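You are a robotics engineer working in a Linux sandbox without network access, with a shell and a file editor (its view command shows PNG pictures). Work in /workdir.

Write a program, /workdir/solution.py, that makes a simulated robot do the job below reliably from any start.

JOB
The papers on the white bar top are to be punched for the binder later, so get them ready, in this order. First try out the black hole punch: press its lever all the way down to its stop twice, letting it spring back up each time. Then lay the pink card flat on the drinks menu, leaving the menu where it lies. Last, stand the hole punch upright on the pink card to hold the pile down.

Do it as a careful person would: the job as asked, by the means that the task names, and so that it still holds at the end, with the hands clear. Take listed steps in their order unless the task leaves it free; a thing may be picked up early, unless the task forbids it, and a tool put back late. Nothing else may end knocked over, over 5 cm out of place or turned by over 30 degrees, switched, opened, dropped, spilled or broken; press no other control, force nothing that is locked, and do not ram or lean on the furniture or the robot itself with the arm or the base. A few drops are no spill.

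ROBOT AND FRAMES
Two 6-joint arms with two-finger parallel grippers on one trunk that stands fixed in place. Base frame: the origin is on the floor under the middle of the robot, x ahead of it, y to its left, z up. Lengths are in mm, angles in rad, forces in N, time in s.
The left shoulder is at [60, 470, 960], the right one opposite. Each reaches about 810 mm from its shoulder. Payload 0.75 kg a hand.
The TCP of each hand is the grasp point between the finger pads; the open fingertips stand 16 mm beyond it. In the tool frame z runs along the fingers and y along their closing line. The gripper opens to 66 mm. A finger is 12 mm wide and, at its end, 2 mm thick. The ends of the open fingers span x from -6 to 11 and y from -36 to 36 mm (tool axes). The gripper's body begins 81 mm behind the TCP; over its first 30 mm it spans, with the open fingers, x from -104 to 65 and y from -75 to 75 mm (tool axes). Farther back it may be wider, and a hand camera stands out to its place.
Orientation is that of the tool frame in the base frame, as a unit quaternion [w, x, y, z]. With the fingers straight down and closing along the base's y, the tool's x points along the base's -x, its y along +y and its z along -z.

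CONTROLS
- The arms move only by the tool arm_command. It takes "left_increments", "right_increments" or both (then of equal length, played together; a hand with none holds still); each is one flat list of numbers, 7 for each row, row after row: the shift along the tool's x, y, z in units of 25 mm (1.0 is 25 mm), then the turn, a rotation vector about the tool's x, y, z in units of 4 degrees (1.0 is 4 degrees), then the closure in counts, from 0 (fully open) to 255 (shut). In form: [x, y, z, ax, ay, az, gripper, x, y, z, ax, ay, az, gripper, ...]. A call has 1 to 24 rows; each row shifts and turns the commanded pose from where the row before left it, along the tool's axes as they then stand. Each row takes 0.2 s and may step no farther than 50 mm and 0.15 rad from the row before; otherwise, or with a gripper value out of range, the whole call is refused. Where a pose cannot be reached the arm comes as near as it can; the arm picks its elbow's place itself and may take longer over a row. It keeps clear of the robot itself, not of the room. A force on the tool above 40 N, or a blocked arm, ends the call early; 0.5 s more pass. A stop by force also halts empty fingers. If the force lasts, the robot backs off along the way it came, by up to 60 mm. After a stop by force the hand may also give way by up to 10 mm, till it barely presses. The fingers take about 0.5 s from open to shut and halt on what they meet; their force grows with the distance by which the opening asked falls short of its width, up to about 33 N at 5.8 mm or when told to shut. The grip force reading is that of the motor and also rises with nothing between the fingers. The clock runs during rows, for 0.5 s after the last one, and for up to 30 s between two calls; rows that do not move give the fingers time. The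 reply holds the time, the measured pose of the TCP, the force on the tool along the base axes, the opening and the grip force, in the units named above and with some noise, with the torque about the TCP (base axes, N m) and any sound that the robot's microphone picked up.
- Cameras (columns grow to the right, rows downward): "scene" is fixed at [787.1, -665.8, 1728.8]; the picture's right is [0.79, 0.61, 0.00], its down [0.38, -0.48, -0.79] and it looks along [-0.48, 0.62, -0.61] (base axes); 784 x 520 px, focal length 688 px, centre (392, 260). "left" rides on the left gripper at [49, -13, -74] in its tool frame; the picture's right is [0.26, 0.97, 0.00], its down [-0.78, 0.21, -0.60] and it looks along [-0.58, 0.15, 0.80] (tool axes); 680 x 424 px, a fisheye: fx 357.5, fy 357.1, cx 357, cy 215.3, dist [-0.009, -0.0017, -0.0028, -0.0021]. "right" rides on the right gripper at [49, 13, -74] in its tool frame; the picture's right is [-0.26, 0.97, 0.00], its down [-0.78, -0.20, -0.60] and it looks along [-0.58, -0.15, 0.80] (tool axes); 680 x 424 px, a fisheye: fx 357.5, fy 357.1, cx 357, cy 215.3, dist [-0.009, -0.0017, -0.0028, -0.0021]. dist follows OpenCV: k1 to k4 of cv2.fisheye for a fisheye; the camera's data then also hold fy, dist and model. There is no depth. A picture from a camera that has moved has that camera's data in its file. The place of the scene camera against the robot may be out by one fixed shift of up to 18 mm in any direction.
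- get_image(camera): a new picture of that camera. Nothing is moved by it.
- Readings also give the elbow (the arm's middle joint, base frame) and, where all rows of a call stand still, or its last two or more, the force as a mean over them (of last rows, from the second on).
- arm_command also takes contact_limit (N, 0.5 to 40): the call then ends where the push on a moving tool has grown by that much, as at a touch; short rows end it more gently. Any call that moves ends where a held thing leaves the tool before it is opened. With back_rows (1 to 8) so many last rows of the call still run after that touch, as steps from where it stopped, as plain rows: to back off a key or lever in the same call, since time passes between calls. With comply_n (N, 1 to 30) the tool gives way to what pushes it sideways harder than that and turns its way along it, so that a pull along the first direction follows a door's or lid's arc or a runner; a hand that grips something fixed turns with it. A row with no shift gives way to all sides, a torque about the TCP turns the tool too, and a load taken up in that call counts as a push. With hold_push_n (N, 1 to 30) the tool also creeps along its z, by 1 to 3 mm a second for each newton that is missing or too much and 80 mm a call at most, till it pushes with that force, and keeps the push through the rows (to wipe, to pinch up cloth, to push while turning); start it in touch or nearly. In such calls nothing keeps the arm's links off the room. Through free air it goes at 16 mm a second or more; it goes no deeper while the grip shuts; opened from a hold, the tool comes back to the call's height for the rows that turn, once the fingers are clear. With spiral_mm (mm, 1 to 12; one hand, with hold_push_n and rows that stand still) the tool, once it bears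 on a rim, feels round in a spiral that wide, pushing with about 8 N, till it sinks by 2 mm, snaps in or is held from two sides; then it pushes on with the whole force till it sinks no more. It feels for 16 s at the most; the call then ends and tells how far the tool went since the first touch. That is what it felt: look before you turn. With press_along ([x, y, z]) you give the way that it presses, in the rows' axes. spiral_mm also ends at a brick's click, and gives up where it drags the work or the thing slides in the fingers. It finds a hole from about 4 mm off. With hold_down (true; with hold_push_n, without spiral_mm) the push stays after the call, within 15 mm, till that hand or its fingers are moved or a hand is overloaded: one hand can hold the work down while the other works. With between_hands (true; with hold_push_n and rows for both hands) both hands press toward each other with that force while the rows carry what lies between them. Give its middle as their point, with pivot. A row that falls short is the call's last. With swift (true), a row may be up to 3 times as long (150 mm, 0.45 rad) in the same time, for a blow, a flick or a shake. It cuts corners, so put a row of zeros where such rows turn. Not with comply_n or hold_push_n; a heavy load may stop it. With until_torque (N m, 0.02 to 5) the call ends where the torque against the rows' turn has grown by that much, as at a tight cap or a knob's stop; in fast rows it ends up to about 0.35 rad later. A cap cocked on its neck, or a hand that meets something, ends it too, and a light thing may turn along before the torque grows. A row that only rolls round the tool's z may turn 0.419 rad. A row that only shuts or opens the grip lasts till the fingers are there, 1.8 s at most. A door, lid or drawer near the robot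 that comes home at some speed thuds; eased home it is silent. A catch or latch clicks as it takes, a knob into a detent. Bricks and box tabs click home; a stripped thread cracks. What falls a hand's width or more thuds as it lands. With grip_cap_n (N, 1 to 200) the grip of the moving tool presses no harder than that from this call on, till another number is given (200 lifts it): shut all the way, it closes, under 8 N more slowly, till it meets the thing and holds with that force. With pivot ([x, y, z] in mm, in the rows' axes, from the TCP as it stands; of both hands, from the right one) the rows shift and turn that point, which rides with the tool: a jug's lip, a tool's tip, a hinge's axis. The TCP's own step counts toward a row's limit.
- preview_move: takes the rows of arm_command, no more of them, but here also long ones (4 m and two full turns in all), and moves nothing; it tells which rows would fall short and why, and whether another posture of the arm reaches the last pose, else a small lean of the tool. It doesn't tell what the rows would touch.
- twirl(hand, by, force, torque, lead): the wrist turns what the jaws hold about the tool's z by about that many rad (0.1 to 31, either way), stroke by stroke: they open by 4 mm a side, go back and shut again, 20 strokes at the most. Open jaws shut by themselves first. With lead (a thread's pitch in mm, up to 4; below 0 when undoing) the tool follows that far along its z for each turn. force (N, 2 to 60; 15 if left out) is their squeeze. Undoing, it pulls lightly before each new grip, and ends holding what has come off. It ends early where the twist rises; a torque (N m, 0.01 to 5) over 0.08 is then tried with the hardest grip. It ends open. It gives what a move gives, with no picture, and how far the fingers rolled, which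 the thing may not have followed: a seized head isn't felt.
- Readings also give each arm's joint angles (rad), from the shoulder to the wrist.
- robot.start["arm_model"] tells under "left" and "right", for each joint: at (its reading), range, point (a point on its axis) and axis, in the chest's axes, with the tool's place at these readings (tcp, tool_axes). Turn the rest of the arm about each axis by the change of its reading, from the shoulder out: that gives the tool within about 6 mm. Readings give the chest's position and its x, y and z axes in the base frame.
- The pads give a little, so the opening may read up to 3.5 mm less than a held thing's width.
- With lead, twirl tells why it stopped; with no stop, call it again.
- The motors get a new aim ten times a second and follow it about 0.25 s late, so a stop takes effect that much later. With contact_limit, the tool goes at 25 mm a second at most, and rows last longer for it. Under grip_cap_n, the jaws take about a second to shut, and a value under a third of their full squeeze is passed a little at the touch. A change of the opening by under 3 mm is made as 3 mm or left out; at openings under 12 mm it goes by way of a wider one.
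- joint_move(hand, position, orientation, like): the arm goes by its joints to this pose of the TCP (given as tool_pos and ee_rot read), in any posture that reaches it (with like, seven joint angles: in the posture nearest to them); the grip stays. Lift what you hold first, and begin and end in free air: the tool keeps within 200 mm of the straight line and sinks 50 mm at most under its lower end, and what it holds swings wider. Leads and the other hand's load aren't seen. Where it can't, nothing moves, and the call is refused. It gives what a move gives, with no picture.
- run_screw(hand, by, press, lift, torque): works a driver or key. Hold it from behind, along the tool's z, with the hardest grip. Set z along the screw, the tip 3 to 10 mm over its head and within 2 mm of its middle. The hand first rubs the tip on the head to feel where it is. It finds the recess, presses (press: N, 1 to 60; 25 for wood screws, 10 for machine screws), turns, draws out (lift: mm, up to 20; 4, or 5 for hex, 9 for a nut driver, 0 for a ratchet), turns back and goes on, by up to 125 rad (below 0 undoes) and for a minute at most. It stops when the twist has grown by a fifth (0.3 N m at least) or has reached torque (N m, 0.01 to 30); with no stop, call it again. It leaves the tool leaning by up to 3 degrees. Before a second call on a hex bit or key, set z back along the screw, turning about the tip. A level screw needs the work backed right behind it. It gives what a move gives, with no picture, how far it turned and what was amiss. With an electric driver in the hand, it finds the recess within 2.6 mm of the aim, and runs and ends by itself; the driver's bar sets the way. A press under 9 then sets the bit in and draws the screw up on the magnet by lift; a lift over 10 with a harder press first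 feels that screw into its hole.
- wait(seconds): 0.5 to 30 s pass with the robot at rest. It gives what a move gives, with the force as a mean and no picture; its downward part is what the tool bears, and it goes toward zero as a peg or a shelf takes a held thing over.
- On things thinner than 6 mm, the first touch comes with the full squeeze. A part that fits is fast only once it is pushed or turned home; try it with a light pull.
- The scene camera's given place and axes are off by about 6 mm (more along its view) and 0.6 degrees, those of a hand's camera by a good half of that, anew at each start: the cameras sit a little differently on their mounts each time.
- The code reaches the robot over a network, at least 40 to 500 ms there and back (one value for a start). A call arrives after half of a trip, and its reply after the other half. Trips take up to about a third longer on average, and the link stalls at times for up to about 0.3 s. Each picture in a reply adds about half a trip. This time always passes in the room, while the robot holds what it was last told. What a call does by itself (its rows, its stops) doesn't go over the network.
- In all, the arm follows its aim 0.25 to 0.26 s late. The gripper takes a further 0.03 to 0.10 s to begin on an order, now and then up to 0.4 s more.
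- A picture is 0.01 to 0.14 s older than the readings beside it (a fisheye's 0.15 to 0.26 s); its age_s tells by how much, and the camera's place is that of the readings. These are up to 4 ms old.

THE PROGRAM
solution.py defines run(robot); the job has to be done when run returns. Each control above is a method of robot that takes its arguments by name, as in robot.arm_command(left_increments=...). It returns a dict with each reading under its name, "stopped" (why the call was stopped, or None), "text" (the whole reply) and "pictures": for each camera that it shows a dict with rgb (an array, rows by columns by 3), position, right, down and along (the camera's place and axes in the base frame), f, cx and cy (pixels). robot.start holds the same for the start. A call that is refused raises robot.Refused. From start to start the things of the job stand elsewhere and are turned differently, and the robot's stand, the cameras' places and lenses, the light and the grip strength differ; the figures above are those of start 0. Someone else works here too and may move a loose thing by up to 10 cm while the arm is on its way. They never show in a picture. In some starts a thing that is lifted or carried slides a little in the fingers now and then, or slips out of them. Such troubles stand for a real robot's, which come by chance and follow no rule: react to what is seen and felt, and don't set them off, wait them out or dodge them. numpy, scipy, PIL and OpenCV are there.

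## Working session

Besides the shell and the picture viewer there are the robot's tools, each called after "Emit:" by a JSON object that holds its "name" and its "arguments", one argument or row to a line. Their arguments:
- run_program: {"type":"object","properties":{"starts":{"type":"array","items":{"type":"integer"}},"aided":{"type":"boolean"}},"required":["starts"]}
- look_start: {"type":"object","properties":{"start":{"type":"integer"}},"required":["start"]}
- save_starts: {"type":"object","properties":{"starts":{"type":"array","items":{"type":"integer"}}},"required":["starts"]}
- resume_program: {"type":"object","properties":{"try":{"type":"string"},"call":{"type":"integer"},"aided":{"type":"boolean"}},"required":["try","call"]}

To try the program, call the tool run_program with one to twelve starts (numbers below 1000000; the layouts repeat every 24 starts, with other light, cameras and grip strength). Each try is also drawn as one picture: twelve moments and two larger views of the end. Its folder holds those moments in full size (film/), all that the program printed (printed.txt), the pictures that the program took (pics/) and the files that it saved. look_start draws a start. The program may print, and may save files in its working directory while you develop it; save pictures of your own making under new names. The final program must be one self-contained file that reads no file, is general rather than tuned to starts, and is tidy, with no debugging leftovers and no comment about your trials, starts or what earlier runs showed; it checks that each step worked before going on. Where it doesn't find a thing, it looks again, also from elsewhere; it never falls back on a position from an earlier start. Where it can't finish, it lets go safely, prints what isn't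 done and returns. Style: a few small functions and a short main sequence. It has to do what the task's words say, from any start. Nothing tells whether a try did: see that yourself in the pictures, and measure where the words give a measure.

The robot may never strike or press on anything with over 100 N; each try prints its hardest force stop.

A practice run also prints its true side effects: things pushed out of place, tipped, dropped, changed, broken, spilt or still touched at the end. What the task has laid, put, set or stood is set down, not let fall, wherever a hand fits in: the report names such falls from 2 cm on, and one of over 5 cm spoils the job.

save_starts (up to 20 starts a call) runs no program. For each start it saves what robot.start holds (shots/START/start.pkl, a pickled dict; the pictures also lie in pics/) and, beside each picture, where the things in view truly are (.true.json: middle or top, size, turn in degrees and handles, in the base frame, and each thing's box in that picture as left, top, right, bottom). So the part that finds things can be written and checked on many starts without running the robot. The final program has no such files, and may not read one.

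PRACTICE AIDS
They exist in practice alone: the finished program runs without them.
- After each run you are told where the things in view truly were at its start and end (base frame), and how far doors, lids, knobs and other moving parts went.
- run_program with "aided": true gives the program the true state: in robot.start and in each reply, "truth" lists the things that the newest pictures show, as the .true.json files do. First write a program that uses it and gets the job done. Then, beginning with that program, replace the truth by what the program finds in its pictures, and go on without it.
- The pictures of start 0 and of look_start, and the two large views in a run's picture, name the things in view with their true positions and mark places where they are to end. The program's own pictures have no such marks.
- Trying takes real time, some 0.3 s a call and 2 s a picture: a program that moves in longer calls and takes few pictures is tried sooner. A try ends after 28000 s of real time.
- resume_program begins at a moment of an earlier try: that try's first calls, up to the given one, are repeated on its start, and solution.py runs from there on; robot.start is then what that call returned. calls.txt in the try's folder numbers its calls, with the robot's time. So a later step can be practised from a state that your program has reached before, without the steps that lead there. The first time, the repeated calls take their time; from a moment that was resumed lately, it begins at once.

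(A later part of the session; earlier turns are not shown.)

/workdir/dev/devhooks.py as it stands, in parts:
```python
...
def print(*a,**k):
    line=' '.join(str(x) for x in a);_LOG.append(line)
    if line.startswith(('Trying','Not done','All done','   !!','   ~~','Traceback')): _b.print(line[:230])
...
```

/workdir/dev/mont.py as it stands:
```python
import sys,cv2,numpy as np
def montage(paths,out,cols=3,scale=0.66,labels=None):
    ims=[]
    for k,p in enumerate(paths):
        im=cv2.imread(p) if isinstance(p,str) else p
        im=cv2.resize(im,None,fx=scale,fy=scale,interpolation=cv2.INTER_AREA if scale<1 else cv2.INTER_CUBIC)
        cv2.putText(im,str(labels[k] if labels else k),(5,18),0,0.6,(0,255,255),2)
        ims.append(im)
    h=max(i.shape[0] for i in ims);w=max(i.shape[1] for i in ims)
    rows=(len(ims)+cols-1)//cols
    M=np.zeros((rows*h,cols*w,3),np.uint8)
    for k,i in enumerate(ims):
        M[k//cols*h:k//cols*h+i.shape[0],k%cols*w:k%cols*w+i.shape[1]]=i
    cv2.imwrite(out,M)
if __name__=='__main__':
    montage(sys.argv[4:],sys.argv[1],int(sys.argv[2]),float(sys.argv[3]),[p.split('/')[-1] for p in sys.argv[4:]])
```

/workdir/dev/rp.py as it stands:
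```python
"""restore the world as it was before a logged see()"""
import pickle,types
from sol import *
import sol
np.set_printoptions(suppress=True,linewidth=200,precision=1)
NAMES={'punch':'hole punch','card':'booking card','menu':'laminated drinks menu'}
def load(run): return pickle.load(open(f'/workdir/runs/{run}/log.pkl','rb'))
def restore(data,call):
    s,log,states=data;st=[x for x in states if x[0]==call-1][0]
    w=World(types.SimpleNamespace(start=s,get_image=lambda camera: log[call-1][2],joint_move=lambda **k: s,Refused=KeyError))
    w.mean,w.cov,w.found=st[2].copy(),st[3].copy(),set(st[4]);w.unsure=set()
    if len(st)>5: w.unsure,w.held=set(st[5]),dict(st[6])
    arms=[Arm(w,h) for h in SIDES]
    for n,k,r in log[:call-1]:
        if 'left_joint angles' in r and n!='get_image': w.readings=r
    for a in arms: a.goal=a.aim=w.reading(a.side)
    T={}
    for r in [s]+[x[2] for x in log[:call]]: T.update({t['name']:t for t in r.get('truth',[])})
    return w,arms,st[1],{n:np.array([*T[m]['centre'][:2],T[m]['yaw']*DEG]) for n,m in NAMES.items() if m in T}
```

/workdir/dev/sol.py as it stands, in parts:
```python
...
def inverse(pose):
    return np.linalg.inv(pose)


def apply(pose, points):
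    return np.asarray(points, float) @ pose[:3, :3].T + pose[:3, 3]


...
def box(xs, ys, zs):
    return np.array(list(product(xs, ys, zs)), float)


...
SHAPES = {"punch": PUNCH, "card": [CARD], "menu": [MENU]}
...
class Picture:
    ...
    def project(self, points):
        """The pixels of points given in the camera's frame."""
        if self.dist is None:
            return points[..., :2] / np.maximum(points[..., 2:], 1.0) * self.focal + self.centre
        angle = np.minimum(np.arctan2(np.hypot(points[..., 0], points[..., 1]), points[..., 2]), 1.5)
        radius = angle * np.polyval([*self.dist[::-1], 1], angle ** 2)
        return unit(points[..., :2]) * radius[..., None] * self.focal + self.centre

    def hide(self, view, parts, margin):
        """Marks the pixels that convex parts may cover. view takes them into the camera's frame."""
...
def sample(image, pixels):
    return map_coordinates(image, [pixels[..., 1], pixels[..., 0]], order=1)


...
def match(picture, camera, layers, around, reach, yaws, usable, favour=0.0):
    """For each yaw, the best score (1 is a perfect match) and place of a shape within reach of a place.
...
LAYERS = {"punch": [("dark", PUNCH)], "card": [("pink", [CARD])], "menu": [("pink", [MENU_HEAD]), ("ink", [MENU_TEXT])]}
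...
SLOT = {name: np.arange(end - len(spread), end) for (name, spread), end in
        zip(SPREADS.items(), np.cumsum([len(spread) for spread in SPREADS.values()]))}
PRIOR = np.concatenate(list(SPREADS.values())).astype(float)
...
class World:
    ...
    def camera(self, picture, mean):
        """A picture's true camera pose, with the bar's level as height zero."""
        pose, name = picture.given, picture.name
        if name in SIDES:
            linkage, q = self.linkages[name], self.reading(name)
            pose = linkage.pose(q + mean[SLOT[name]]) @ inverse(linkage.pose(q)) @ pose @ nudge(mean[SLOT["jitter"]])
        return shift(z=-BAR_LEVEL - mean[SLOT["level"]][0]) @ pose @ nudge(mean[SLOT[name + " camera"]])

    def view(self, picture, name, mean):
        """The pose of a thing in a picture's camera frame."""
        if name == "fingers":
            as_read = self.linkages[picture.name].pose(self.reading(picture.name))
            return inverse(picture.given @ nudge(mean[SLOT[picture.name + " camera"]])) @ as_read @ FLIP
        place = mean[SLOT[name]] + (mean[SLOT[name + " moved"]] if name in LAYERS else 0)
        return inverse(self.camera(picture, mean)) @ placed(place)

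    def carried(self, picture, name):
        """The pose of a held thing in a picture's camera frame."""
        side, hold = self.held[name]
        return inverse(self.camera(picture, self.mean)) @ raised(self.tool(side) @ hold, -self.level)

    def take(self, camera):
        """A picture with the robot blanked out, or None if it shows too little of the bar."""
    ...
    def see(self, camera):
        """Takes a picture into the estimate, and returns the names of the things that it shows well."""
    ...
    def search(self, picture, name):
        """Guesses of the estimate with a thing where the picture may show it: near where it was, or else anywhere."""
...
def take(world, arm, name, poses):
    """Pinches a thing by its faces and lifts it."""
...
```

```bash
cd /workdir/dev; grep -n "==" ../runs/023_start116/trace.txt; awk '{ if (match($0,/^\[[0-9]+\]/)) n=substr($0,2,RLENGTH-2)+0; if (n<=135) print }' ../runs/023_start116/trace.txt | grep -v "line l\|travel l" | sed -E 's/ +/ /g; s/\[ /[/g; s/ err//g' | cut -c1-190
```

```text
1:== survey t=2 call 2
25:== press_lever t=65 call 29
47:== press_lever t=88 call 52
69:== slide_card t=109 call 74
81:== slide_card t=135 call 90
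98:== take t=169 call 110
102:== carry t=176 call 113
111:== push_punch t=196 call 121
122:== push_punch t=237 call 136
145:== take t=310 call 172
149:== carry t=318 call 178
== survey t=2 call 2
[3] t=2 see s cm card [0.2 -2.5 -0.7] menu [1.6 -3.2 -0.3] bar [314. 0.] lev 1035.4
[5] t=4 see l l card [0.2 -2.5 -0.7] menu [1.6 -3.2 -0.3] bar [314. 0.] lev 1035.4
[7] t=6 see l p punch [8.1 5.7 1.6] card [0.1 -2.5 -0.7] menu [1.5 -3.2 -0.3] bar [314. 0.] lev 1035.5
[10] t=14 see l cm punch [5.7 4.1 0.3] card [-2.7 -1.9 -0.7] menu [-1.2 -2.9 -0.2] bar [314. 0.] lev 1036.1
[12] t=19 see l p punch [1.3 -0.4 -0.4] card [-1.1 -2.6 -0.9] menu [1. -3.7 -0.4] bar [314. 0.] lev 1036.3
[14] t=24 see l p punch [1.3 -0.5 -0.7] card [-1. -2.6 -1. ] menu [1.2 -3.8 -0.5] bar [314. 0.] lev 1036.4
[17] t=33 see l m punch [-0. -2. -0.8] card [-1.3 -2.8 -0.8] menu [0.3 -3.6 -0.2] bar [314. 0.] lev 1036.0
[20] t=45 travel r tip [436. -269. 126.5] miss [0.3 -0.7 -0.7] dq [0.1 -0. 0.1 -0.5 -0.1 -0. ] F [-15.4, -5.3, -11.2] w 65.9 0.1
[21] t=45 see r cmr punch [2.7 0.6 -0.5] card [5. -0.5 -0.2] menu [5.1 -1.2 0. ] bar [314. 0.] lev 1036.2
[22] t=47 travel r tip [405.7 -375.6 117.4] miss [-0.9 1. -1. ] dq [-0.1 -0.5 0.8 0.5 -0.6 0.3] F [-12.9, -2.9, -11.5] w 65.9 0.0
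[23] t=47 see r ce punch [3.2 1.2 -0.4] card [6.2 -0. -0.1] menu [6.1 -0.5 0.1] bar [305.6 0. ] lev 1036.5
[24] t=51 travel r tip [373.3 -398.8 117.9] miss [1.9 1.3 -0.5] dq [0.1 0.3 -0.3 0.1 -0.1 0.2] F [15.6, 4.2, 11.4] w 65.9 0.0
[25] t=51 see r c punch [3.8 1.8 -0.3] card [7.4 0.3 -0.1] menu [7.2 0. 0.2] bar [306.7 0.1] lev 1036.7
[26] t=56 travel r tip [437.3 -288.5 121.1] miss [-0.8 0.8 -0.7] dq [0.2 0. 0.1 -0.1 0.1 0.3] F [-12.5, -10.5, -12.7] w 65.9 0.0
[27] t=56 see r m punch [4. 1.8 -0.3] card [7.8 0.3 -0.1] menu [7.4 -0. 0.2] bar [307.2 0. ] lev 1036.4
[29] t=65 travel r tip [279.5 -468.9 140. ] miss [1.3 1. 0.9] dq [0.5 0.4 -0.5 -0.3 0.3 0.2] F [11.4, 1.4, 10.7] w 65.9 0.0
== press_lever t=65 call 29
[33] t=71 see l mp punch [5.1 -0.2 -0.2] card [7. -0.1 0.1] menu [5.9 -0.1 0.5] bar [304.9 0.3] lev 1037.8
[34] t=71 see s cmp punch [5. -0.4 -0.3] card [6.9 0. 0.1] menu [5.9 -0.1 0.5] bar [305. 0.2] lev 1037.9
[36] t=74 see l p punch [4.7 -0. -0.2] card [6.8 0.2 0.1] menu [5.7 0.1 0.5] bar [304.8 0.3] lev 1038.0
[37] t=74 see s cmp punch [4.6 -0.2 -0.2] card [6.8 0.3 0.1] menu [5.7 0.2 0.5] bar [304.8 0.2] lev 1038.1
[51] t=88 see l m punch [4.6 -0.2 -0.2] card [6.9 0. 0.1] menu [5.8 -0. 0.5] bar [304.8 0.3] lev 1038.1
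[52] t=88 see s cmp punch [4.7 -0.5 -0.5] card [6.8 0.1 0.1] menu [5.7 -0. 0.5] bar [304.7 0.3] lev 1038.1
== press_lever t=88 call 52
[55] t=91 see l mp punch [5.1 -1.1 -0.4] card [6.7 0.2 0.1] menu [5.6 0. 0.5] bar [304.5 0.3] lev 1038.6
[56] t=91 see s cmp punch [4.9 -1.1 -0.4] card [6.6 0.2 0.1] menu [5.6 0. 0.5] bar [304.5 0.3] lev 1038.6
[58] t=95 see l p punch [4.6 -0.4 -0.3] card [6.5 0.5 0.1] menu [5.4 0.3 0.5] bar [304.3 0.3] lev 1038.8
[59] t=95 see s cmp punch [4.5 -0.5 -0.3] card [6.5 0.5 0.1] menu [5.4 0.4 0.5] bar [304.3 0.3] lev 1038.8
[73] t=109 see l m punch [4.5 -0.5 -0.3] card [6.5 0.4 0.1] menu [5.4 0.3 0.5] bar [304.3 0.3] lev 1038.8
[74] t=109 see s cmp punch [4.5 -0.5 -0.4] card [6.5 0.5 0.1] menu [5.4 0.3 0.5] bar [304.3 0.3] lev 1038.8
== slide_card t=109 call 74
[76] t=117 travel r tip [412.6 -427.3 72.2] miss [-0.4 0.5 -2. ] dq [0. 0. 0.3 0.1 -0.1 -0.1] F [-2.6, 0.3, 3.1] w 0.0 25.3
[80] t=120 see r c punch [4.7 -0.3 -0.3] card [7. 0.7 0.1] menu [5.8 0.5 0.6] bar [304.6 0.3] lev 1038.8
[81] t=120 see s cmp punch [4.6 -0.4 -0.4] card [6.9 0.8 0.1] menu [5.7 0.5 0.5] bar [304.6 0.3] lev 1038.8
[82] t=122 line r tip [424.6 -427.1 12.1] miss [0.7 -0.9 2.6] dq [-0.1 0.1 -0.6 -0.1 0.6 -0.2] F [1.3, -1.3, 8.0] w 0.0 26.4
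[84] t=123 see r c punch [4.8 -0.2 -0.4] card [7.3 0.9 0.1] menu [6. 0.7 0.6] bar [304.7 0.3] lev 1038.8
[85] t=123 see s cmp punch [4.8 -0.3 -0.4] card [7.2 0.9 0.1] menu [5.9 0.7 0.6] bar [304.7 0.3] lev 1038.8
[86] t=125 line r tip [426.5 -425. 3.4] miss [2.3 1. 11.9] dq [0.1 -0.9 -0.9 0. 0. -0.1] F [3.3, -1.4, 23.5] w 0.0 25.9
[87] t=128 line r tip [362.1 -426.1 32.8] miss [-1. 0.2 1.3] dq [0.2 -0.5 0.3 -0.2 -0.2 -0. ] F [-4.1, 1.0, -9.5] w 0.0 25.6
[89] t=135 travel r tip [331.8 -433.4 128.4] miss [-1.7 -2.5 1.2] dq [-0.5 -0.1 -0.3 -0.2 0.6 -0.4] F [-9.1, 1.3, -11.5] w 65.9 0.0
[90] t=135 see r c punch [4.5 -0.5 -0.4] card [6.8 2.3 0.8] menu [5.4 0.5 0.5] bar [304.5 0.3] lev 1038.9
== slide_card t=135 call 90
[92] t=142 travel r tip [355.6 -428.2 74.9] miss [-0.7 -1. 0.7] dq [-0.3 0. -0.2 0.2 0.5 -0.2] F [11.4, 0.5, 9.3] w 0.0 25.6
[93] t=142 see r c punch [4.9 -0.1 -0.4] card [7.6 1.5 0.8] menu [6.1 0.9 0.6] bar [305.2 0.3] lev 1038.9
[94] t=142 see s cmp punch [5.1 0.2 -0.3] card [8.1 1. 0.8] menu [6.4 1.2 0.6] bar [305.6 0.3] lev 1038.9
[95] t=145 line r tip [367.9 -427.9 11.5] miss [-0.2 -0.9 2. ] dq [-0.1 -0.2 -0.2 -0.1 0.3 -0.3] F [-0.2, 1.6, 8.3] w 0.0 26.2
[97] t=146 see r punch [5.1 0.2 -0.3] card [8.1 1. 0.8] menu [6.4 1.2 0.6] bar [305.6 0.3] lev 1038.9
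[98] t=146 see s cmp punch [5.1 0.1 -0.1] card [8.3 0.9 0.8] menu [6.4 1.3 0.6] bar [305.6 0.3] lev 1038.9
[99] t=148 line r tip [369.4 -427.8 1.8] miss [1.2 -0.7 10.4] dq [-0.2 -0.9 -0.8 0.1 0.3 0.1] F [1.6, 0.9, 30.0] w 0.0 25.6
[100] t=150 line r tip [348.2 -426.5 34.3] miss [-1.9 0.6 2.8] dq [0.3 -0.7 0.1 -0.2 0. 0.5] F [-9.3, -0.1, -10.9] w 0.0 26.2
[102] t=156 travel r tip [320.4 -431.9 127.1] miss [-0.2 -0.1 -0.1] dq [0.2 -0.1 0.1 -0.3 -0.1 0.2] F [-5.0, 2.6, -7.4] w 65.9 0.1
[103] t=156 see r c punch [4.9 0.1 -0.2] card [7. 1.8 0.3] menu [6.2 1.2 0.6] bar [305.6 0.3] lev 1039.0
[105] t=167 travel r tip [245.6 -373.1 0.7] miss [-0.9 -0.4 -0. ] dq [0.1 0.1 -0.1 0.3 0.2 0. ] F [-0.7, -0.1, 6.5] w 35.8 0.0
[106] t=167 see r punch [4.9 0.1 -0.2] card [7. 1.8 0.3] menu [6.2 1.2 0.6] bar [305.6 0.3] lev 1039.0
[107] t=167 see s cmp punch [5.1 0.3 -0.2] card [7.3 1. 0.3] menu [6.4 1.5 0.6] bar [305.8 0.3] lev 1039.1
[108] t=169 line r tip [272.2 -388.8 -0.5] miss [-0.6 -0.3 -1.2] dq [0. 0. -0.2 0.5 -0.1 -0.1] F [0.7, 13.8, -4.8] w 35.8 0.1
[109] t=169 see r punch [5.1 0.3 -0.2] card [7.3 1. 0.3] menu [6.4 1.5 0.6] bar [305.8 0.3] lev 1039.1
[110] t=169 see s cmp punch [5.1 0.3 -0.2] card [7.5 0.9 0.4] menu [6.4 1.5 0.6] bar [305.8 0.3] lev 1039.1
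== take t=169 call 110
[111] t=172 line r tip [298.2 -403. 0.5] miss [-0.9 0.4 -0.2] dq [0.2 -0.1 -0.3 0.6 0.1 -0.4] F [-0.1, 14.6, -6.0] w 35.8 0.1
[112] t=173 grip r tip [298.7 -404.2 0.1] miss [-0.3 -0.8 -0.6] dq [-0. -0.1 0.1 0.2 -0.1 -0.4] F [1.7, 9.4, 0.0] w 0.6 33.4
[113] t=176 line r tip [306.9 -408.5 57.5] miss [-0.9 -0.1 -1.9] dq [0.2 -0.2 0.4 0. -0.1 0.3] F [-1.0, 2.2, -7.9] w 0.6 32.7
== carry t=176 call 113
[114] t=181 line r tip [408.3 -254. 60.5] miss [-1. 0.2 0.1] dq [0.3 0.1 -0.2 0.2 0.6 0.5] F [-8.6, -10.0, -3.2] w 0.6 32.5
[115] t=181 see s mp punch [5.1 0.2 -0.2] card [-107.5 -172.1 -27.6] menu [6.5 1.6 0.6] bar [305.7 0.3] lev 1039.1
[116] t=183 line r tip [409.8 -254.4 48.6] miss [0.4 -0.2 0.2] dq [-0.1 0. -0.2 0.3 0. -0.4] F [-0.8, 2.7, 7.5] w 0.6 33.2
[117] t=184 grip r tip [409.8 -254.7 47.5] miss [0.4 -0.5 -0.9] dq [-0.1 0.1 -0. 0.1 0. 0.1] F [-1.1, 1.1, 6.2] w 23.7 0.1
[118] t=187 line r tip [409.5 -253.8 19.6] miss [-0.8 0.4 -1. ] dq [0. -0.1 0.3 0.1 -0.3 0. ] F [-9.6, -9.0, -7.9] w 44.8 0.0
[119] t=191 line r tip [379.3 -254.1 82.7] miss [-2. -0.6 -1.9] dq [0.3 -0.3 0.7 -0.4 -0. 0.6] F [-7.3, -9.3, -10.0] w 44.8 0.2
[120] t=196 travel r tip [441.4 -236.8 127.5] miss [-1.4 -0.7 0.3] dq [-0.1 -0.5 0.5 0.3 -0.2 0.3] F [-13.2, -12.8, -14.9] w 64.0 0.0
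[121] t=196 see r cm punch [5.2 0.5 -0.2] card [6.3 1.8 -0.2] menu [6.7 1.8 0.6] bar [306.2 0.3] lev 1039.1
== push_punch t=196 call 121
[124] t=213 travel r tip [277.4 -469.8 138.2] miss [-0.5 -0.7 -0.1] dq [-0.2 -0.2 0.2 0. -0.1 -0.5] F [10.7, 1.8, 11.1] w 64.0 0.1
[127] t=217 see l p punch [5. 0.9 -0.2] card [6.2 2. -0.2] menu [6.6 2.1 0.6] bar [306.1 0.3] lev 1039.2
[128] t=217 see s cmp punch [5.1 0.8 -0.2] card [6.4 2.3 -0.2] menu [6.7 2.1 0.6] bar [306.2 0.3] lev 1039.2
[131] t=222 see l punch [5.1 0.8 -0.2] card [6.4 2.3 -0.2] menu [6.7 2.1 0.6] bar [306.2 0.3] lev 1039.2
[132] t=222 see s cmp punch [5.1 0.7 -0.2] card [6.4 2.5 -0.1] menu [6.8 2.1 0.6] bar [306.3 0.3] lev 1039.2
```

```bash
cd /workdir; cat > solution.py <<'E'
def run(robot):
    s=robot.start
    print({k:s[k] for k in ('time_s','right_tool_pos','right_ee_rot','right_ft_force','right_joint angles') if k in s})
    for c in ('scene','right'):
        r=robot.get_image(camera=c)
        print([(t['name'],t['centre'],t['yaw']) for t in r.get('truth',[]) if 'card' in t['name']])
    r=robot.wait(seconds=0.5)
    print({k:r[k] for k in ('time_s','right_tool_pos','right_ft_force') if k in r})
E
```

```text
(no output)
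```

Emit:
{"name": "resume_program", "arguments": {
  "try": "runs/022_start116",
  "call": 95,
  "aided": true
}}

```text
start 116: the program ran to its end; ended at 148 s after 3 calls; force stops 0; side effects: none; picture: runs/024_start116/film.png
truly, at the start (base frame, mm): hole punch lever middle [494.0, 70.0, 1093.0], turned to -0.0 degrees (shut 0.0, open 16.0); booking card middle [409.0, -427.0, 1036.0], turned -29.0 degrees; laminated drinks menu middle [454.0, -253.0, 1036.0], turned -77.0 degrees; hole punch middle [484.0, 68.0, 1054.0], turned 100.0 degrees; tall glass middle [690.0, -592.0, 1110.0], turned 180.0 degrees
truly, at the end (base frame, mm): hole punch lever middle [494.0, 70.0, 1093.0], turned to -0.0 degrees (shut 0.0, open 16.0); booking card middle [348.0, -428.0, 1036.0], turned -30.0 degrees; laminated drinks menu middle [454.0, -253.0, 1036.0], turned -77.0 degrees; hole punch middle [484.0, 68.0, 1054.0], turned 100.0 degrees; tall glass middle [690.0, -592.0, 1110.0], turned 180.0 degrees
truly, parts that move: hole punch lever turns from 0 (shut) to 16 (open) degrees: -0 at the start, -0 to 16 on the way, -0 at the end
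{'time_s': 146.2, 'right_tool_pos': [352.2, -430.2, 1059.2], 'right_ee_rot': [0.19, -0.104, 0.976, 0.008], 'right_ft_force': [0.9, 0.9, 7.2], 'right_joint angles': [0.133, -0.459, 0.0, 2.066, 0.007, 1.152, -0.082]}
[('booking card', [348.0, -428.0, 1036.0], -30.0)]
[('booking card', [348.0, -428.0, 1036.0], -30.0)]
{'time_s': 147.5, 'right_tool_pos': [351.9, -430.2, 1058.6], 'right_ft_force': [1.2, -0.3, 7.9]}
```

Emit:
{"name": "resume_program", "arguments": {
  "try": "runs/022_start116",
  "call": 98,
  "aided": true
}}

```text
start 116: the program ran to its end; ended at 149 s after 3 calls; force stops 0; side effects: booking card is still touched; picture: runs/025_start116/film.png
truly, at the start (base frame, mm): hole punch lever middle [494.0, 70.0, 1093.0], turned to -0.0 degrees (shut 0.0, open 16.0); booking card middle [409.0, -427.0, 1036.0], turned -29.0 degrees; laminated drinks menu middle [454.0, -253.0, 1036.0], turned -77.0 degrees; hole punch middle [484.0, 68.0, 1054.0], turned 100.0 degrees; tall glass middle [690.0, -592.0, 1110.0], turned 180.0 degrees
truly, at the end (base frame, mm): hole punch lever middle [494.0, 70.0, 1093.0], turned to -0.0 degrees (shut 0.0, open 16.0); booking card middle [350.0, -428.0, 1036.0], turned -30.0 degrees; laminated drinks menu middle [454.0, -253.0, 1036.0], turned -77.0 degrees; hole punch middle [484.0, 68.0, 1054.0], turned 100.0 degrees; tall glass middle [690.0, -592.0, 1110.0], turned 180.0 degrees
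truly, parts that move: hole punch lever turns from 0 (shut) to 16 (open) degrees: -0 at the start, -0 to -0 on the way, -0 at the end
{'time_s': 147.9, 'right_tool_pos': [353.5, -430.3, 1050.2], 'right_ee_rot': [0.203, -0.103, 0.974, 0.008], 'right_ft_force': [2.8, 0.2, 27.7], 'right_joint angles': [0.131, -0.469, 0.0, 2.11, 0.007, 1.091, -0.082]}
[('booking card', [349.0, -428.0, 1036.0], -30.0)]
[('booking card', [349.0, -428.0, 1036.0], -30.0)]
{'time_s': 149.2, 'right_tool_pos': [354.3, -430.1, 1050.4], 'right_ft_force': [2.5, 1.0, 25.5]}
```

Emit:
{"name": "resume_program", "arguments": {
  "try": "runs/022_start116",
  "call": 99,
  "aided": true
}}

```text
start 116: the program ran to its end; ended at 151 s after 3 calls; force stops 0; side effects: booking card tipped; booking card on the floor; booking card was dropped, not set down; booking card was let fall 103 cm into its place; picture: runs/026_start116/film.png
truly, at the start (base frame, mm): hole punch lever middle [494.0, 70.0, 1093.0], turned to -0.0 degrees (shut 0.0, open 16.0); booking card middle [409.0, -427.0, 1036.0], turned -29.0 degrees; laminated drinks menu middle [454.0, -253.0, 1036.0], turned -77.0 degrees; hole punch middle [484.0, 68.0, 1054.0], turned 100.0 degrees; tall glass middle [690.0, -592.0, 1110.0], turned 180.0 degrees
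truly, at the end (base frame, mm): hole punch lever middle [494.0, 70.0, 1093.0], turned to -0.0 degrees (shut 0.0, open 16.0); booking card middle [333.0, -282.0, 1.0], turned -151.0 degrees; laminated drinks menu middle [454.0, -253.0, 1036.0], turned -77.0 degrees; hole punch middle [484.0, 68.0, 1054.0], turned 100.0 degrees; tall glass middle [690.0, -592.0, 1110.0], turned 180.0 degrees
truly, parts that move: hole punch lever turns from 0 (shut) to 16 (open) degrees: -0 at the start, -0 to -0 on the way, -0 at the end
{'time_s': 150.1, 'right_tool_pos': [332.4, -428.5, 1082.2], 'right_ee_rot': [0.194, -0.103, 0.975, 0.01], 'right_ft_force': [-8.8, -0.4, -10.4], 'right_joint angles': [0.152, -0.529, 0.0, 2.04, 0.0, 1.241, -0.059]}
[('booking card', [318.0, -290.0, 2.0], -150.0)]
[('booking card', [333.0, -282.0, 1.0], -151.0)]
{'time_s': 151.4, 'right_tool_pos': [332.2, -429.3, 1083.2], 'right_ft_force': [-7.3, -1.8, -6.9]}
```

```bash
cd /workdir/dev; cat > an22.py <<'E'
import pickle,glob,re,sys,numpy as np
for d in sorted(glob.glob('/workdir/runs/01[5-9]_*')+glob.glob('/workdir/runs/02[0-3]_*')):
    try: tr=open(d+'/trace.txt').read().split('\n')
    except: continue
    k=[i for i,l in enumerate(tr) if l.startswith('== take')]
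    if not k: continue
    l=[x for x in tr[:k[0]] if ' see ' in x]
    if not l: continue
    l=l[-1];n=int(re.match(r'\[(\d+)\]',l)[1])
    m=re.search(r'card err \[([^\]]*)\].*bar \[([^\]]*)\]',l)
    if not m: continue
    s,log,st=pickle.load(open(d+'/log.pkl','rb'))
    T=None
    for _,_,r in log[:n]:
        for t in r.get('truth',[]):
            if 'card' in t['name']: T=t
    e=np.array(m[1].split(),float);b=np.array(m[2].split(),float)
    c=T['centre'];edge=b[0]-np.tan(np.radians(b[1]))*c[1]-e[0]
    print(d[-12:],int(d.split('start')[1])%24,'card',c[:2],T['yaw'],'edge',round(edge,1),'inland',round(c[0]-edge,1))
E
python3 an22.py | sort -k2,2n | cut -c1-100
```

```text
/018_start24 0 card [355.0, -286.0] -66.0 edge 331.2 inland 23.8
/021_start48 0 card [356.0, -286.0] -67.0 edge 331.6 inland 24.4
/018_start25 1 card [369.0, -195.0] 23.0 edge 332.3 inland 36.7
/019_start25 1 card [369.0, -194.0] 24.0 edge 331.3 inland 37.7
/021_start49 1 card [371.0, -194.0] 23.0 edge 331.9 inland 39.1
/017_start26 2 card [351.0, -213.0] 73.0 edge 328.5 inland 22.5
/021_start50 2 card [355.0, -212.0] 66.0 edge 332.3 inland 22.7
/015_start27 3 card [336.0, -195.0] 22.0 edge 299.9 inland 36.1
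/018_start27 3 card [336.0, -193.0] 22.0 edge 298.5 inland 37.5
/021_start51 3 card [371.0, -189.0] 22.0 edge 331.9 inland 39.1
/018_start28 4 card [369.0, -204.0] -148.0 edge 331.9 inland 37.1
/021_start52 4 card [369.0, -203.0] -148.0 edge 330.3 inland 38.7
/018_start29 5 card [355.0, -277.0] 112.0 edge 331.2 inland 23.8
/020_start29 5 card [353.0, -278.0] 112.0 edge 330.9 inland 22.1
/021_start53 5 card [355.0, -278.0] 110.0 edge 332.8 inland 22.2
/019_start30 6 card [370.0, -203.0] -144.0 edge 332.5 inland 37.5
/021_start54 6 card [371.0, -202.0] -144.0 edge 332.1 inland 38.9
/015_start31 7 card [369.0, -352.0] -135.0 edge 331.8 inland 37.2
/018_start31 7 card [369.0, -351.0] -134.0 edge 331.1 inland 37.9
/019_start31 7 card [368.0, -352.0] -135.0 edge 331.2 inland 36.8
/020_start31 7 card [367.0, -352.0] -135.0 edge 332.1 inland 34.9
/021_start55 7 card [367.0, -352.0] -135.0 edge 331.7 inland 35.3
/019_start32 8 card [351.0, -215.0] 108.0 edge 331.0 inland 20.0
/021_start56 8 card [351.0, -215.0] 110.0 edge 328.9 inland 22.1
/019_start33 9 card [372.0, -317.0] -30.0 edge 332.2 inland 39.8
/020_start33 9 card [372.0, -316.0] -29.0 edge 332.1 inland 39.9
/021_start57 9 card [369.0, -295.0] -26.0 edge 331.7 inland 37.3
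/015_start34 10 card [358.0, -342.0] 119.0 edge 332.4 inland 25.6
/018_start34 10 card [359.0, -341.0] 120.0 edge 332.0 inland 27.0
/019_start34 10 card [360.0, -343.0] 118.0 edge 331.9 inland 28.1
/020_start34 10 card [358.0, -340.0] 117.0 edge 332.0 inland 26.0
/021_start58 10 card [359.0, -341.0] 119.0 edge 331.4 inland 27.6
/015_start35 11 card [370.0, -336.0] 156.0 edge 333.0 inland 37.0
/017_start35 11 card [364.0, -330.0] 169.0 edge 331.9 inland 32.1
/021_start59 11 card [367.0, -338.0] 155.0 edge 328.9 inland 38.1
/018_start36 12 card [370.0, -235.0] -157.0 edge 331.9 inland 38.1
/020_start36 12 card [371.0, -236.0] -157.0 edge 332.3 inland 38.7
/015_start37 13 card [361.0, -236.0] -64.0 edge 333.2 inland 27.8
/017_start37 13 card [344.0, -221.0] -94.0 edge 331.8 inland 12.2
/019_start38 14 card [371.0, -305.0] 151.0 edge 332.1 inland 38.9
/015_start41 17 card [362.0, -208.0] -6.0 edge 331.0 inland 31.0
/017_start41 17 card [357.0, -199.0] -8.0 edge 331.1 inland 25.9
023_start113 17 card [360.0, -206.0] -5.0 edge 330.3 inland 29.7
/015_start42 18 card [420.0, -128.0] -139.0 edge 382.0 inland 38.0
/017_start42 18 card [415.0, -153.0] -153.0 edge 382.2 inland 32.8
/015_start43 19 card [362.0, -240.0] -177.0 edge 332.1 inland 29.9
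/019_start43 19 card [363.0, -241.0] -177.0 edge 331.5 inland 31.5
/020_start43 19 card [363.0, -239.0] -178.0 edge 331.4 inland 31.6
/015_start44 20 card [369.0, -426.0] -29.0 edge 333.3 inland 35.7
/020_start44 20 card [369.0, -428.0] -29.0 edge 331.8 inland 37.2
023_start116 20 card [335.0, -428.0] -30.0 edge 300.5 inland 34.5
/015_start45 21 card [405.0, -365.0] 68.0 edge 382.0 inland 23.0
/020_start45 21 card [404.0, -367.0] 68.0 edge 381.4 inland 22.6
/015_start46 22 card [353.0, -258.0] -75.0 edge 332.3 inland 20.7
/015_start47 23 card [362.0, -440.0] -175.0 edge 330.3 inland 31.7
/017_start47 23 card [353.0, -441.0] -177.0 edge 330.9 inland 22.1
```

```bash
cd /workdir; cat > solution.py <<'E'
import numpy as np
from scipy.spatial.transform import Rotation as R
def run(robot):
    s=robot.start
    Rm=R.from_quat(np.roll(s['right_ee_rot'],-1)).as_matrix()
    def go(*ds):
        r=robot.arm_command(right_increments=[float(x) for d in ds for x in (*(Rm.T@d/25),0,0,0,255)])
        p=robot.get_image(camera='scene')
        print(ds[0],len(ds),r['right_tool_pos'],r['right_ft_force'],[(t['centre'],t['yaw']) for t in p.get('truth',[]) if 'card' in t['name']])
    go([-6.5,0,0],[-6.5,0,0],[-6.5,0,0])
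    robot.get_image(camera='right')
    for k in range(5): go([0,0,4])
    robot.get_image(camera='right')
    go([0,0,8],[0,0,8])
    robot.get_image(camera='right')
E
```

```text
(no output)
```

Emit:
{"name": "resume_program", "arguments": {
  "try": "runs/022_start116",
  "call": 98,
  "aided": true
}}

```text
start 116: the program ran to its end; ended at 155 s after 17 calls; force stops 0; side effects: booking card tipped; booking card on the floor; booking card was dropped, not set down; booking card was let fall 100 cm into its place; picture: runs/027_start116/film.png
truly, at the start (base frame, mm): hole punch lever middle [494.0, 70.0, 1093.0], turned to -0.0 degrees (shut 0.0, open 16.0); booking card middle [409.0, -427.0, 1036.0], turned -29.0 degrees; laminated drinks menu middle [454.0, -253.0, 1036.0], turned -77.0 degrees; hole punch middle [484.0, 68.0, 1054.0], turned 100.0 degrees; tall glass middle [690.0, -592.0, 1110.0], turned 180.0 degrees
truly, at the end (base frame, mm): hole punch lever middle [494.0, 70.0, 1093.0], turned to -0.0 degrees (shut 0.0, open 16.0); booking card middle [308.0, -429.0, 932.0], turned -65.0 degrees; laminated drinks menu middle [454.0, -253.0, 1036.0], turned -77.0 degrees; hole punch middle [484.0, 68.0, 1054.0], turned 100.0 degrees; tall glass middle [690.0, -592.0, 1110.0], turned 180.0 degrees
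truly, parts that move: hole punch lever turns from 0 (shut) to 16 (open) degrees: -0 at the start, -0 to -0 on the way, -0 at the end
[-6.5, 0, 0] 3 [340.2, -430.4, 1050.2] [16.4, -0.6, 20.4] [([336.0, -428.0, 1036.0], -30.0)]
[0, 0, 4] 1 [337.5, -430.4, 1050.3] [8.4, -0.8, 7.8] [([333.0, -428.0, 1036.0], -30.0)]
[0, 0, 4] 1 [334.4, -430.4, 1050.5] [-0.5, -1.7, 1.9] [([331.0, -428.0, 1036.0], -30.0)]
[0, 0, 4] 1 [331.4, -430.1, 1050.9] [-8.6, 0.0, -3.2] [([328.0, -428.0, 1035.0], -33.0)]
[0, 0, 4] 1 [331.0, -430.1, 1051.0] [-10.3, -1.6, -9.5] [([327.0, -428.0, 1035.0], -33.0)]
[0, 0, 4] 1 [332.2, -430.0, 1055.2] [-10.3, -0.5, -9.7] [([322.0, -428.0, 1030.0], -35.0)]
[0, 0, 8] 2 [331.9, -430.3, 1071.6] [-9.0, -1.6, -9.7] [([312.0, -429.0, 999.0], -49.0)]
```

```bash
cd /workdir/dev; cat > an23.py <<'E'
import sys
from rp import *
from mont import montage
ims=[];lab=[]
def line(w,pic,x,col,im):
    back=inverse(w.camera(pic,w.mean))
    P=apply(back,box((x,),range(-700,700,10),(0,)));P=P[P[:,2]>20]
    for p in pic.project(P): cv2.circle(im,tuple(int(v) for v in p),1,col,-1)
for a in sys.argv[1:]:
    run,call=a.split(':');call=int(call)
    d=load(run);w,arms,cam,T=restore(d,call)
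    pic=w.take(cam);before=w['bar'].copy();w.see(cam)
    im=cv2.cvtColor(d[1][call-1][2]['pictures'][cam]['rgb'],cv2.COLOR_RGB2BGR).copy()
    line(w,pic,before[0],(0,255,255),im);line(w,pic,w['bar'][0],(0,0,255),im);line(w,pic,331+(w['card']-T['card'])[0],(0,255,0),im)
    print(a,cam,'cam',w.camera(pic,w.mean)[:3,3],before,w['bar'])
    ims.append(im);lab.append(a)
montage(ims,'/tmp/m.png',2,1.0,lab)
E
grep " see . [a-z]*e" ../runs/018_start27/trace.txt | cut -c1-30;  python3 an23.py 023_start116:3 023_start116:23 018_start27:3 018_start27:$(grep -m1 " see . [a-z]*e" ../runs/018_start27/trace.txt | sed -E 's/\[([0-9]+)\].*/\1/')
```

```text
[5] t=8 see l elm punch err [-
[16] t=40 see r emr punch err 
[156] t=333 see r cem punch er
[258] t=572 see r cem punch er
023_start116:3 scene cam [ 689.7 -729.3  693. ] [0. 0. 0.] [314.   0.   0.]
023_start116:23 right cam [ 401.8 -334.5  201.6] [314.   0.   0.] [305.6  -0.    0. ]
018_start27:3 scene cam [280.9 557.6 878.3] [0. 0. 0.] [314.   0.   0.]
018_start27:5 left cam [391.9 104.9 220.1] [314.   0.   0.] [295.5  -0.    0. ]
```

View /tmp/m.png

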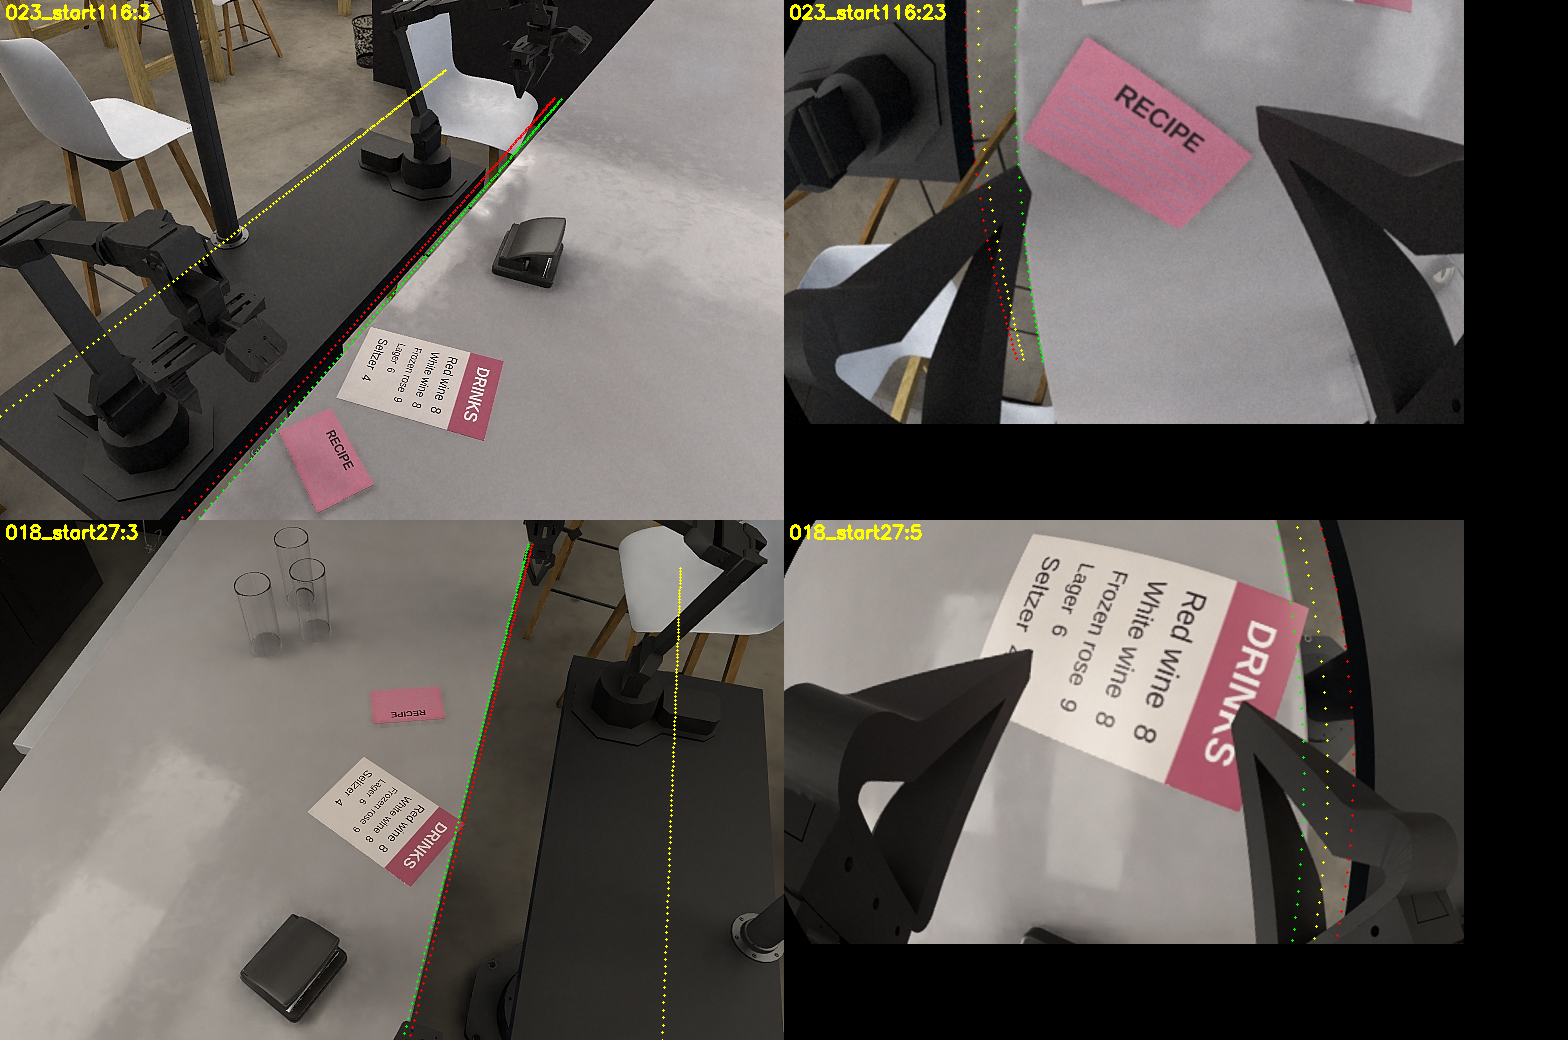

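```bash
cd /workdir/dev; export OMP_NUM_THREADS=1; cat > an24.py <<'E'
import sys,glob,os
from rp import *
out=[]
runs=[os.path.basename(d) for d in sorted(glob.glob('/workdir/runs/01[5-9]_*')+glob.glob('/workdir/runs/02[0-3]_*')) if os.path.exists(d+'/log.pkl')]
seen=set();R=[]
for r in runs[::-1]:
    s=int(r.split('start')[1])
    if s not in seen: seen.add(s);R.append(r)
xs=np.arange(200,560,2.0);ys=np.arange(-600,601,8.)
for run in R[int(sys.argv[1])::2]:
    d=load(run);s=int(run.split('start')[1]);edge=381.5 if s%24 in (18,21) else 331.5
    for k,st in enumerate(d[2][:-1]):
        call=st[0]+1
        if d[1][call-1][0]!='get_image' or (st[1]=='scene' and k>0 and k%7): continue
        if len(st[2])!=len(PRIOR): break
        w,arms,cam,T=restore(d,call)
        pic=w.take(cam)
        if pic is None: continue
        post=d[2][k+1][2]
        err=[post[SLOT[n]][0]-T[n][0] for n in ('menu',) if n in T and n in d[2][k+1][4]]
        if not err: continue
        eye=w.camera(pic,post)
        P=apply(inverse(eye),box(xs,ys,(0,)));px=pic.project(P).reshape(len(xs),-1,2)
        out.append((run,call,cam,eye[:3,3],edge+err[0],sample(pic.features['light'],px).astype(np.float16),(sample(pic.clear,px)*(P[:,2]>0).reshape(len(xs),-1))>.5))
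pickle.dump(out,open(f'/tmp/edge{sys.argv[1]}.pkl','wb'));print(len(R),len(out))
E
time (python3 an24.py 0 & python3 an24.py 1; wait)
```

```text
36 641
36 669
real	0m25.946s
user	0m46.460s
sys	0m2.464s
```

```bash
cd /workdir/dev; cat > an25.py <<'E'
import pickle,numpy as np
np.set_printoptions(suppress=True,linewidth=200,precision=2)
D=pickle.load(open('/tmp/edge0.pkl','rb'))+pickle.load(open('/tmp/edge1.pkl','rb'))
xs=np.arange(200,560,2.0)
for kind in ('scene','hand'):
    I=[];O=[];O90=[];low=[]
    for run,call,cam,eye,edge,L,K in D:
        if (cam=='scene')!=(kind=='scene') or (kind=='hand' and eye[0]<edge+30): continue
        i=np.argmin(abs(xs-edge));k=K[i-4]&K[i+4]
        if k.sum()<15: continue
        I.append(np.median(L[i+4][k]));O.append(np.median(L[i-4][k]));O90.append(np.percentile(L[i-4][k],80))
        m=[np.median(L[j][K[j]]) for j in range(i+4,len(xs)) if K[j].sum()>=15];low.append(min(m))
    p=(0,1,5,25,50,75,95,99,100)
    print(kind,len(I));print(' in ',np.percentile(I,p));print(' out',np.percentile(O,p));print(' o80',np.percentile(O90,p));print(' low inland',np.percentile(low,p));print(' ratio',np.percentile(np.array(O)/I,p))
E
python3 an25.py
```

```text
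scene 136
 in  [0.82 0.85 0.87 0.93 0.96 0.99 1.09 1.14 1.15]
 out [0.06 0.07 0.07 0.28 0.36 0.49 0.61 0.72 0.73]
 o80 [0.07 0.08 0.26 0.42 0.52 0.6  0.79 0.91 1.09]
 low inland [0.82 0.83 0.86 0.91 0.95 0.97 1.01 1.03 1.06]
 ratio [0.06 0.07 0.07 0.31 0.37 0.51 0.66 0.73 0.75]
hand 230
 in  [0.69 0.72 0.82 0.9  0.95 1.02 1.14 1.21 1.28]
 out [0.02 0.03 0.06 0.26 0.49 0.62 0.8  0.98 1.17]
 o80 [0.03 0.03 0.07 0.36 0.59 0.7  1.07 1.16 1.3 ]
 low inland [0.22 0.26 0.4  0.84 0.9  0.95 0.98 1.   1.  ]
 ratio [0.02 0.03 0.06 0.28 0.52 0.63 0.81 0.91 1.12]
```

```bash
cd /workdir/dev; export OMP_NUM_THREADS=1; python3 - <<'E'
s=open('an24.py').read()
s=s.replace("        eye=w.camera(pic,post)\n","""        eye=w.camera(pic,post)
        w.mean=post
        for n in w.held: pic.hide(w.carried(pic,n),SHAPES[n],10)
        for n in LAYERS:
            if n in d[2][k+1][4] and n not in w.held and n not in d[2][k+1][5]: pic.hide(w.view(pic,n,post),SHAPES[n],3)
""")
open('an24.py','w').write(s)
E
(python3 an24.py 0 & python3 an24.py 1; wait); cat > an25.py <<'E'
import pickle,numpy as np,warnings
warnings.simplefilter('ignore')
np.set_printoptions(suppress=True,linewidth=200,precision=1)
D=pickle.load(open('/tmp/edge0.pkl','rb'))+pickle.load(open('/tmp/edge1.pkl','rb'))
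xs=np.arange(200,560,2.0)
def vote(L,K,thr,n,share):
    L=L.astype(float);k=K[4:]&K[:-4]
    f=((L[4:]-L[:-4]>thr)&(L[4:]>0.65)&k).sum(1)
    ok=(f>=n)&(f>share*k.sum(1))
    if not ok.any(): return None
    i=np.flatnonzero(ok);i=i[i>=i[-1]-5]
    return xs[2:-2][i].mean()
for thr,n,share in ((.1,12,.6),(.15,12,.6),(.15,12,.5),(.12,15,.5),(.2,12,.6)):
  print(thr,n,share)
  for kind in ('scene behind','scene front','hand behind','hand front'):
    E=[];miss=0;bad=[]
    for run,call,cam,eye,edge,L,K in D:
        if (cam=='scene')!=kind.startswith('scene'): continue
        v=vote(L,K,thr,n,share)
        if (eye[0]>(edge if v is None else v)+20)!=kind.endswith('behind'): continue
        if v is None: miss+=1
        else:
            E.append(v-edge)
            if abs(v-edge)>8 and kind.endswith('behind'): bad.append((run[4:],call,round(v-edge)))
    print('  ',kind,len(E),'none',miss,np.percentile(E,(0,1,5,50,95,99,100)),len(bad),bad[:8])
E
python3 an25.py
```

```text
36 641
36 669
0.1 12 0.6
   scene behind 100 none 7 [-3.5 -1.5 -0.8  1.3  3.2  3.9  3.9] 0 []
   scene front 29 none 0 [-4.9 -4.9 -4.7 -0.4  5.3  5.7  5.8] 0 []
   hand behind 296 none 437 [-38.2  -7.4  -2.7   0.6  27.5  55.9  81.6] 22 [('start43', 111, 9), ('start34', 43, 26), ('start30', 27, 10), ('start30', 30, 40), ('start24', 30, 28), ('start24', 34, 56), ('start24', 48, 29), ('start24', 52, 26)]
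   hand front 275 none 166 [-58.4 -25.6  -6.2  -0.5  17.1 217.6 220.1] 0 []
0.15 12 0.6
   scene behind 100 none 7 [-2.5 -2.2 -0.9  1.1  3.   3.5  3.9] 0 []
   scene front 28 none 1 [-6.9 -6.6 -5.4 -0.7  4.5  5.1  5.2] 0 []
   hand behind 290 none 445 [-38.2 -10.   -3.    0.4  26.7  56.2  81.6] 23 [('start116', 167, -8), ('start116', 171, -9), ('start34', 43, 26), ('start30', 27, 10), ('start30', 30, 40), ('start24', 30, 27), ('start24', 34, 56), ('start24', 48, 29)]
   hand front 264 none 175 [-58.4 -15.3  -6.3  -0.7   5.3 217.  220.1] 0 []
0.15 12 0.5
   scene behind 107 none 0 [-6.9 -3.4 -1.2  1.   3.2  3.9  3.9] 0 []
   scene front 29 none 0 [-4.9 -4.9 -4.7 -0.7  4.8  5.7  5.8] 0 []
   hand behind 293 none 442 [-38.2  -8.4  -2.8   0.4  27.8  56.   82.6] 24 [('start116', 167, -8), ('start116', 171, -9), ('start34', 43, 26), ('start30', 27, 10), ('start30', 30, 40), ('start24', 30, 27), ('start24', 34, 56), ('start24', 48, 29)]
   hand front 268 none 171 [-58.4 -25.7  -6.5  -0.7   7.2 217.6 220.1] 0 []
0.12 15 0.5
   scene behind 107 none 0 [-6.9 -4.4 -1.4  1.   3.3  3.9  4.2] 0 []
   scene front 29 none 0 [-4.9 -4.9 -4.7 -0.7  4.8  5.7  5.8] 0 []
   hand behind 253 none 483 [-102.    -7.4   -2.8    0.4    4.    29.    30.1] 12 [('start116', 171, -9), ('start43', 111, 9), ('start24', 30, 27), ('start24', 48, 30), ('start24', 52, 26), ('start24', 72, 28), ('start56', 7, -102), ('start48', 29, 28)]
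   hand front 242 none 196 [-26.6  -9.8  -5.6  -0.6   8.4 206.2 220.6] 0 []
0.2 12 0.6
   scene behind 100 none 7 [-2.5 -2.5 -1.3  0.6  3.2  3.5  3.9] 0 []
   scene front 28 none 1 [-6.9 -6.9 -6.7 -1.2  4.1  5.1  5.2] 0 []
   hand behind 274 none 462 [-52.  -37.6  -6.6   0.2  26.   53.2  60.1] 28 [('start116', 27, -24), ('start116', 167, -8), ('start116', 171, -9), ('start59', 19, -37), ('start45', 23, -40), ('start34', 43, 26), ('start30', 27, 10), ('start24', 30, 27)]
   hand front 258 none 180 [-58.4 -17.9  -6.1  -0.8   5.1 217.1 220.1] 0 []
```

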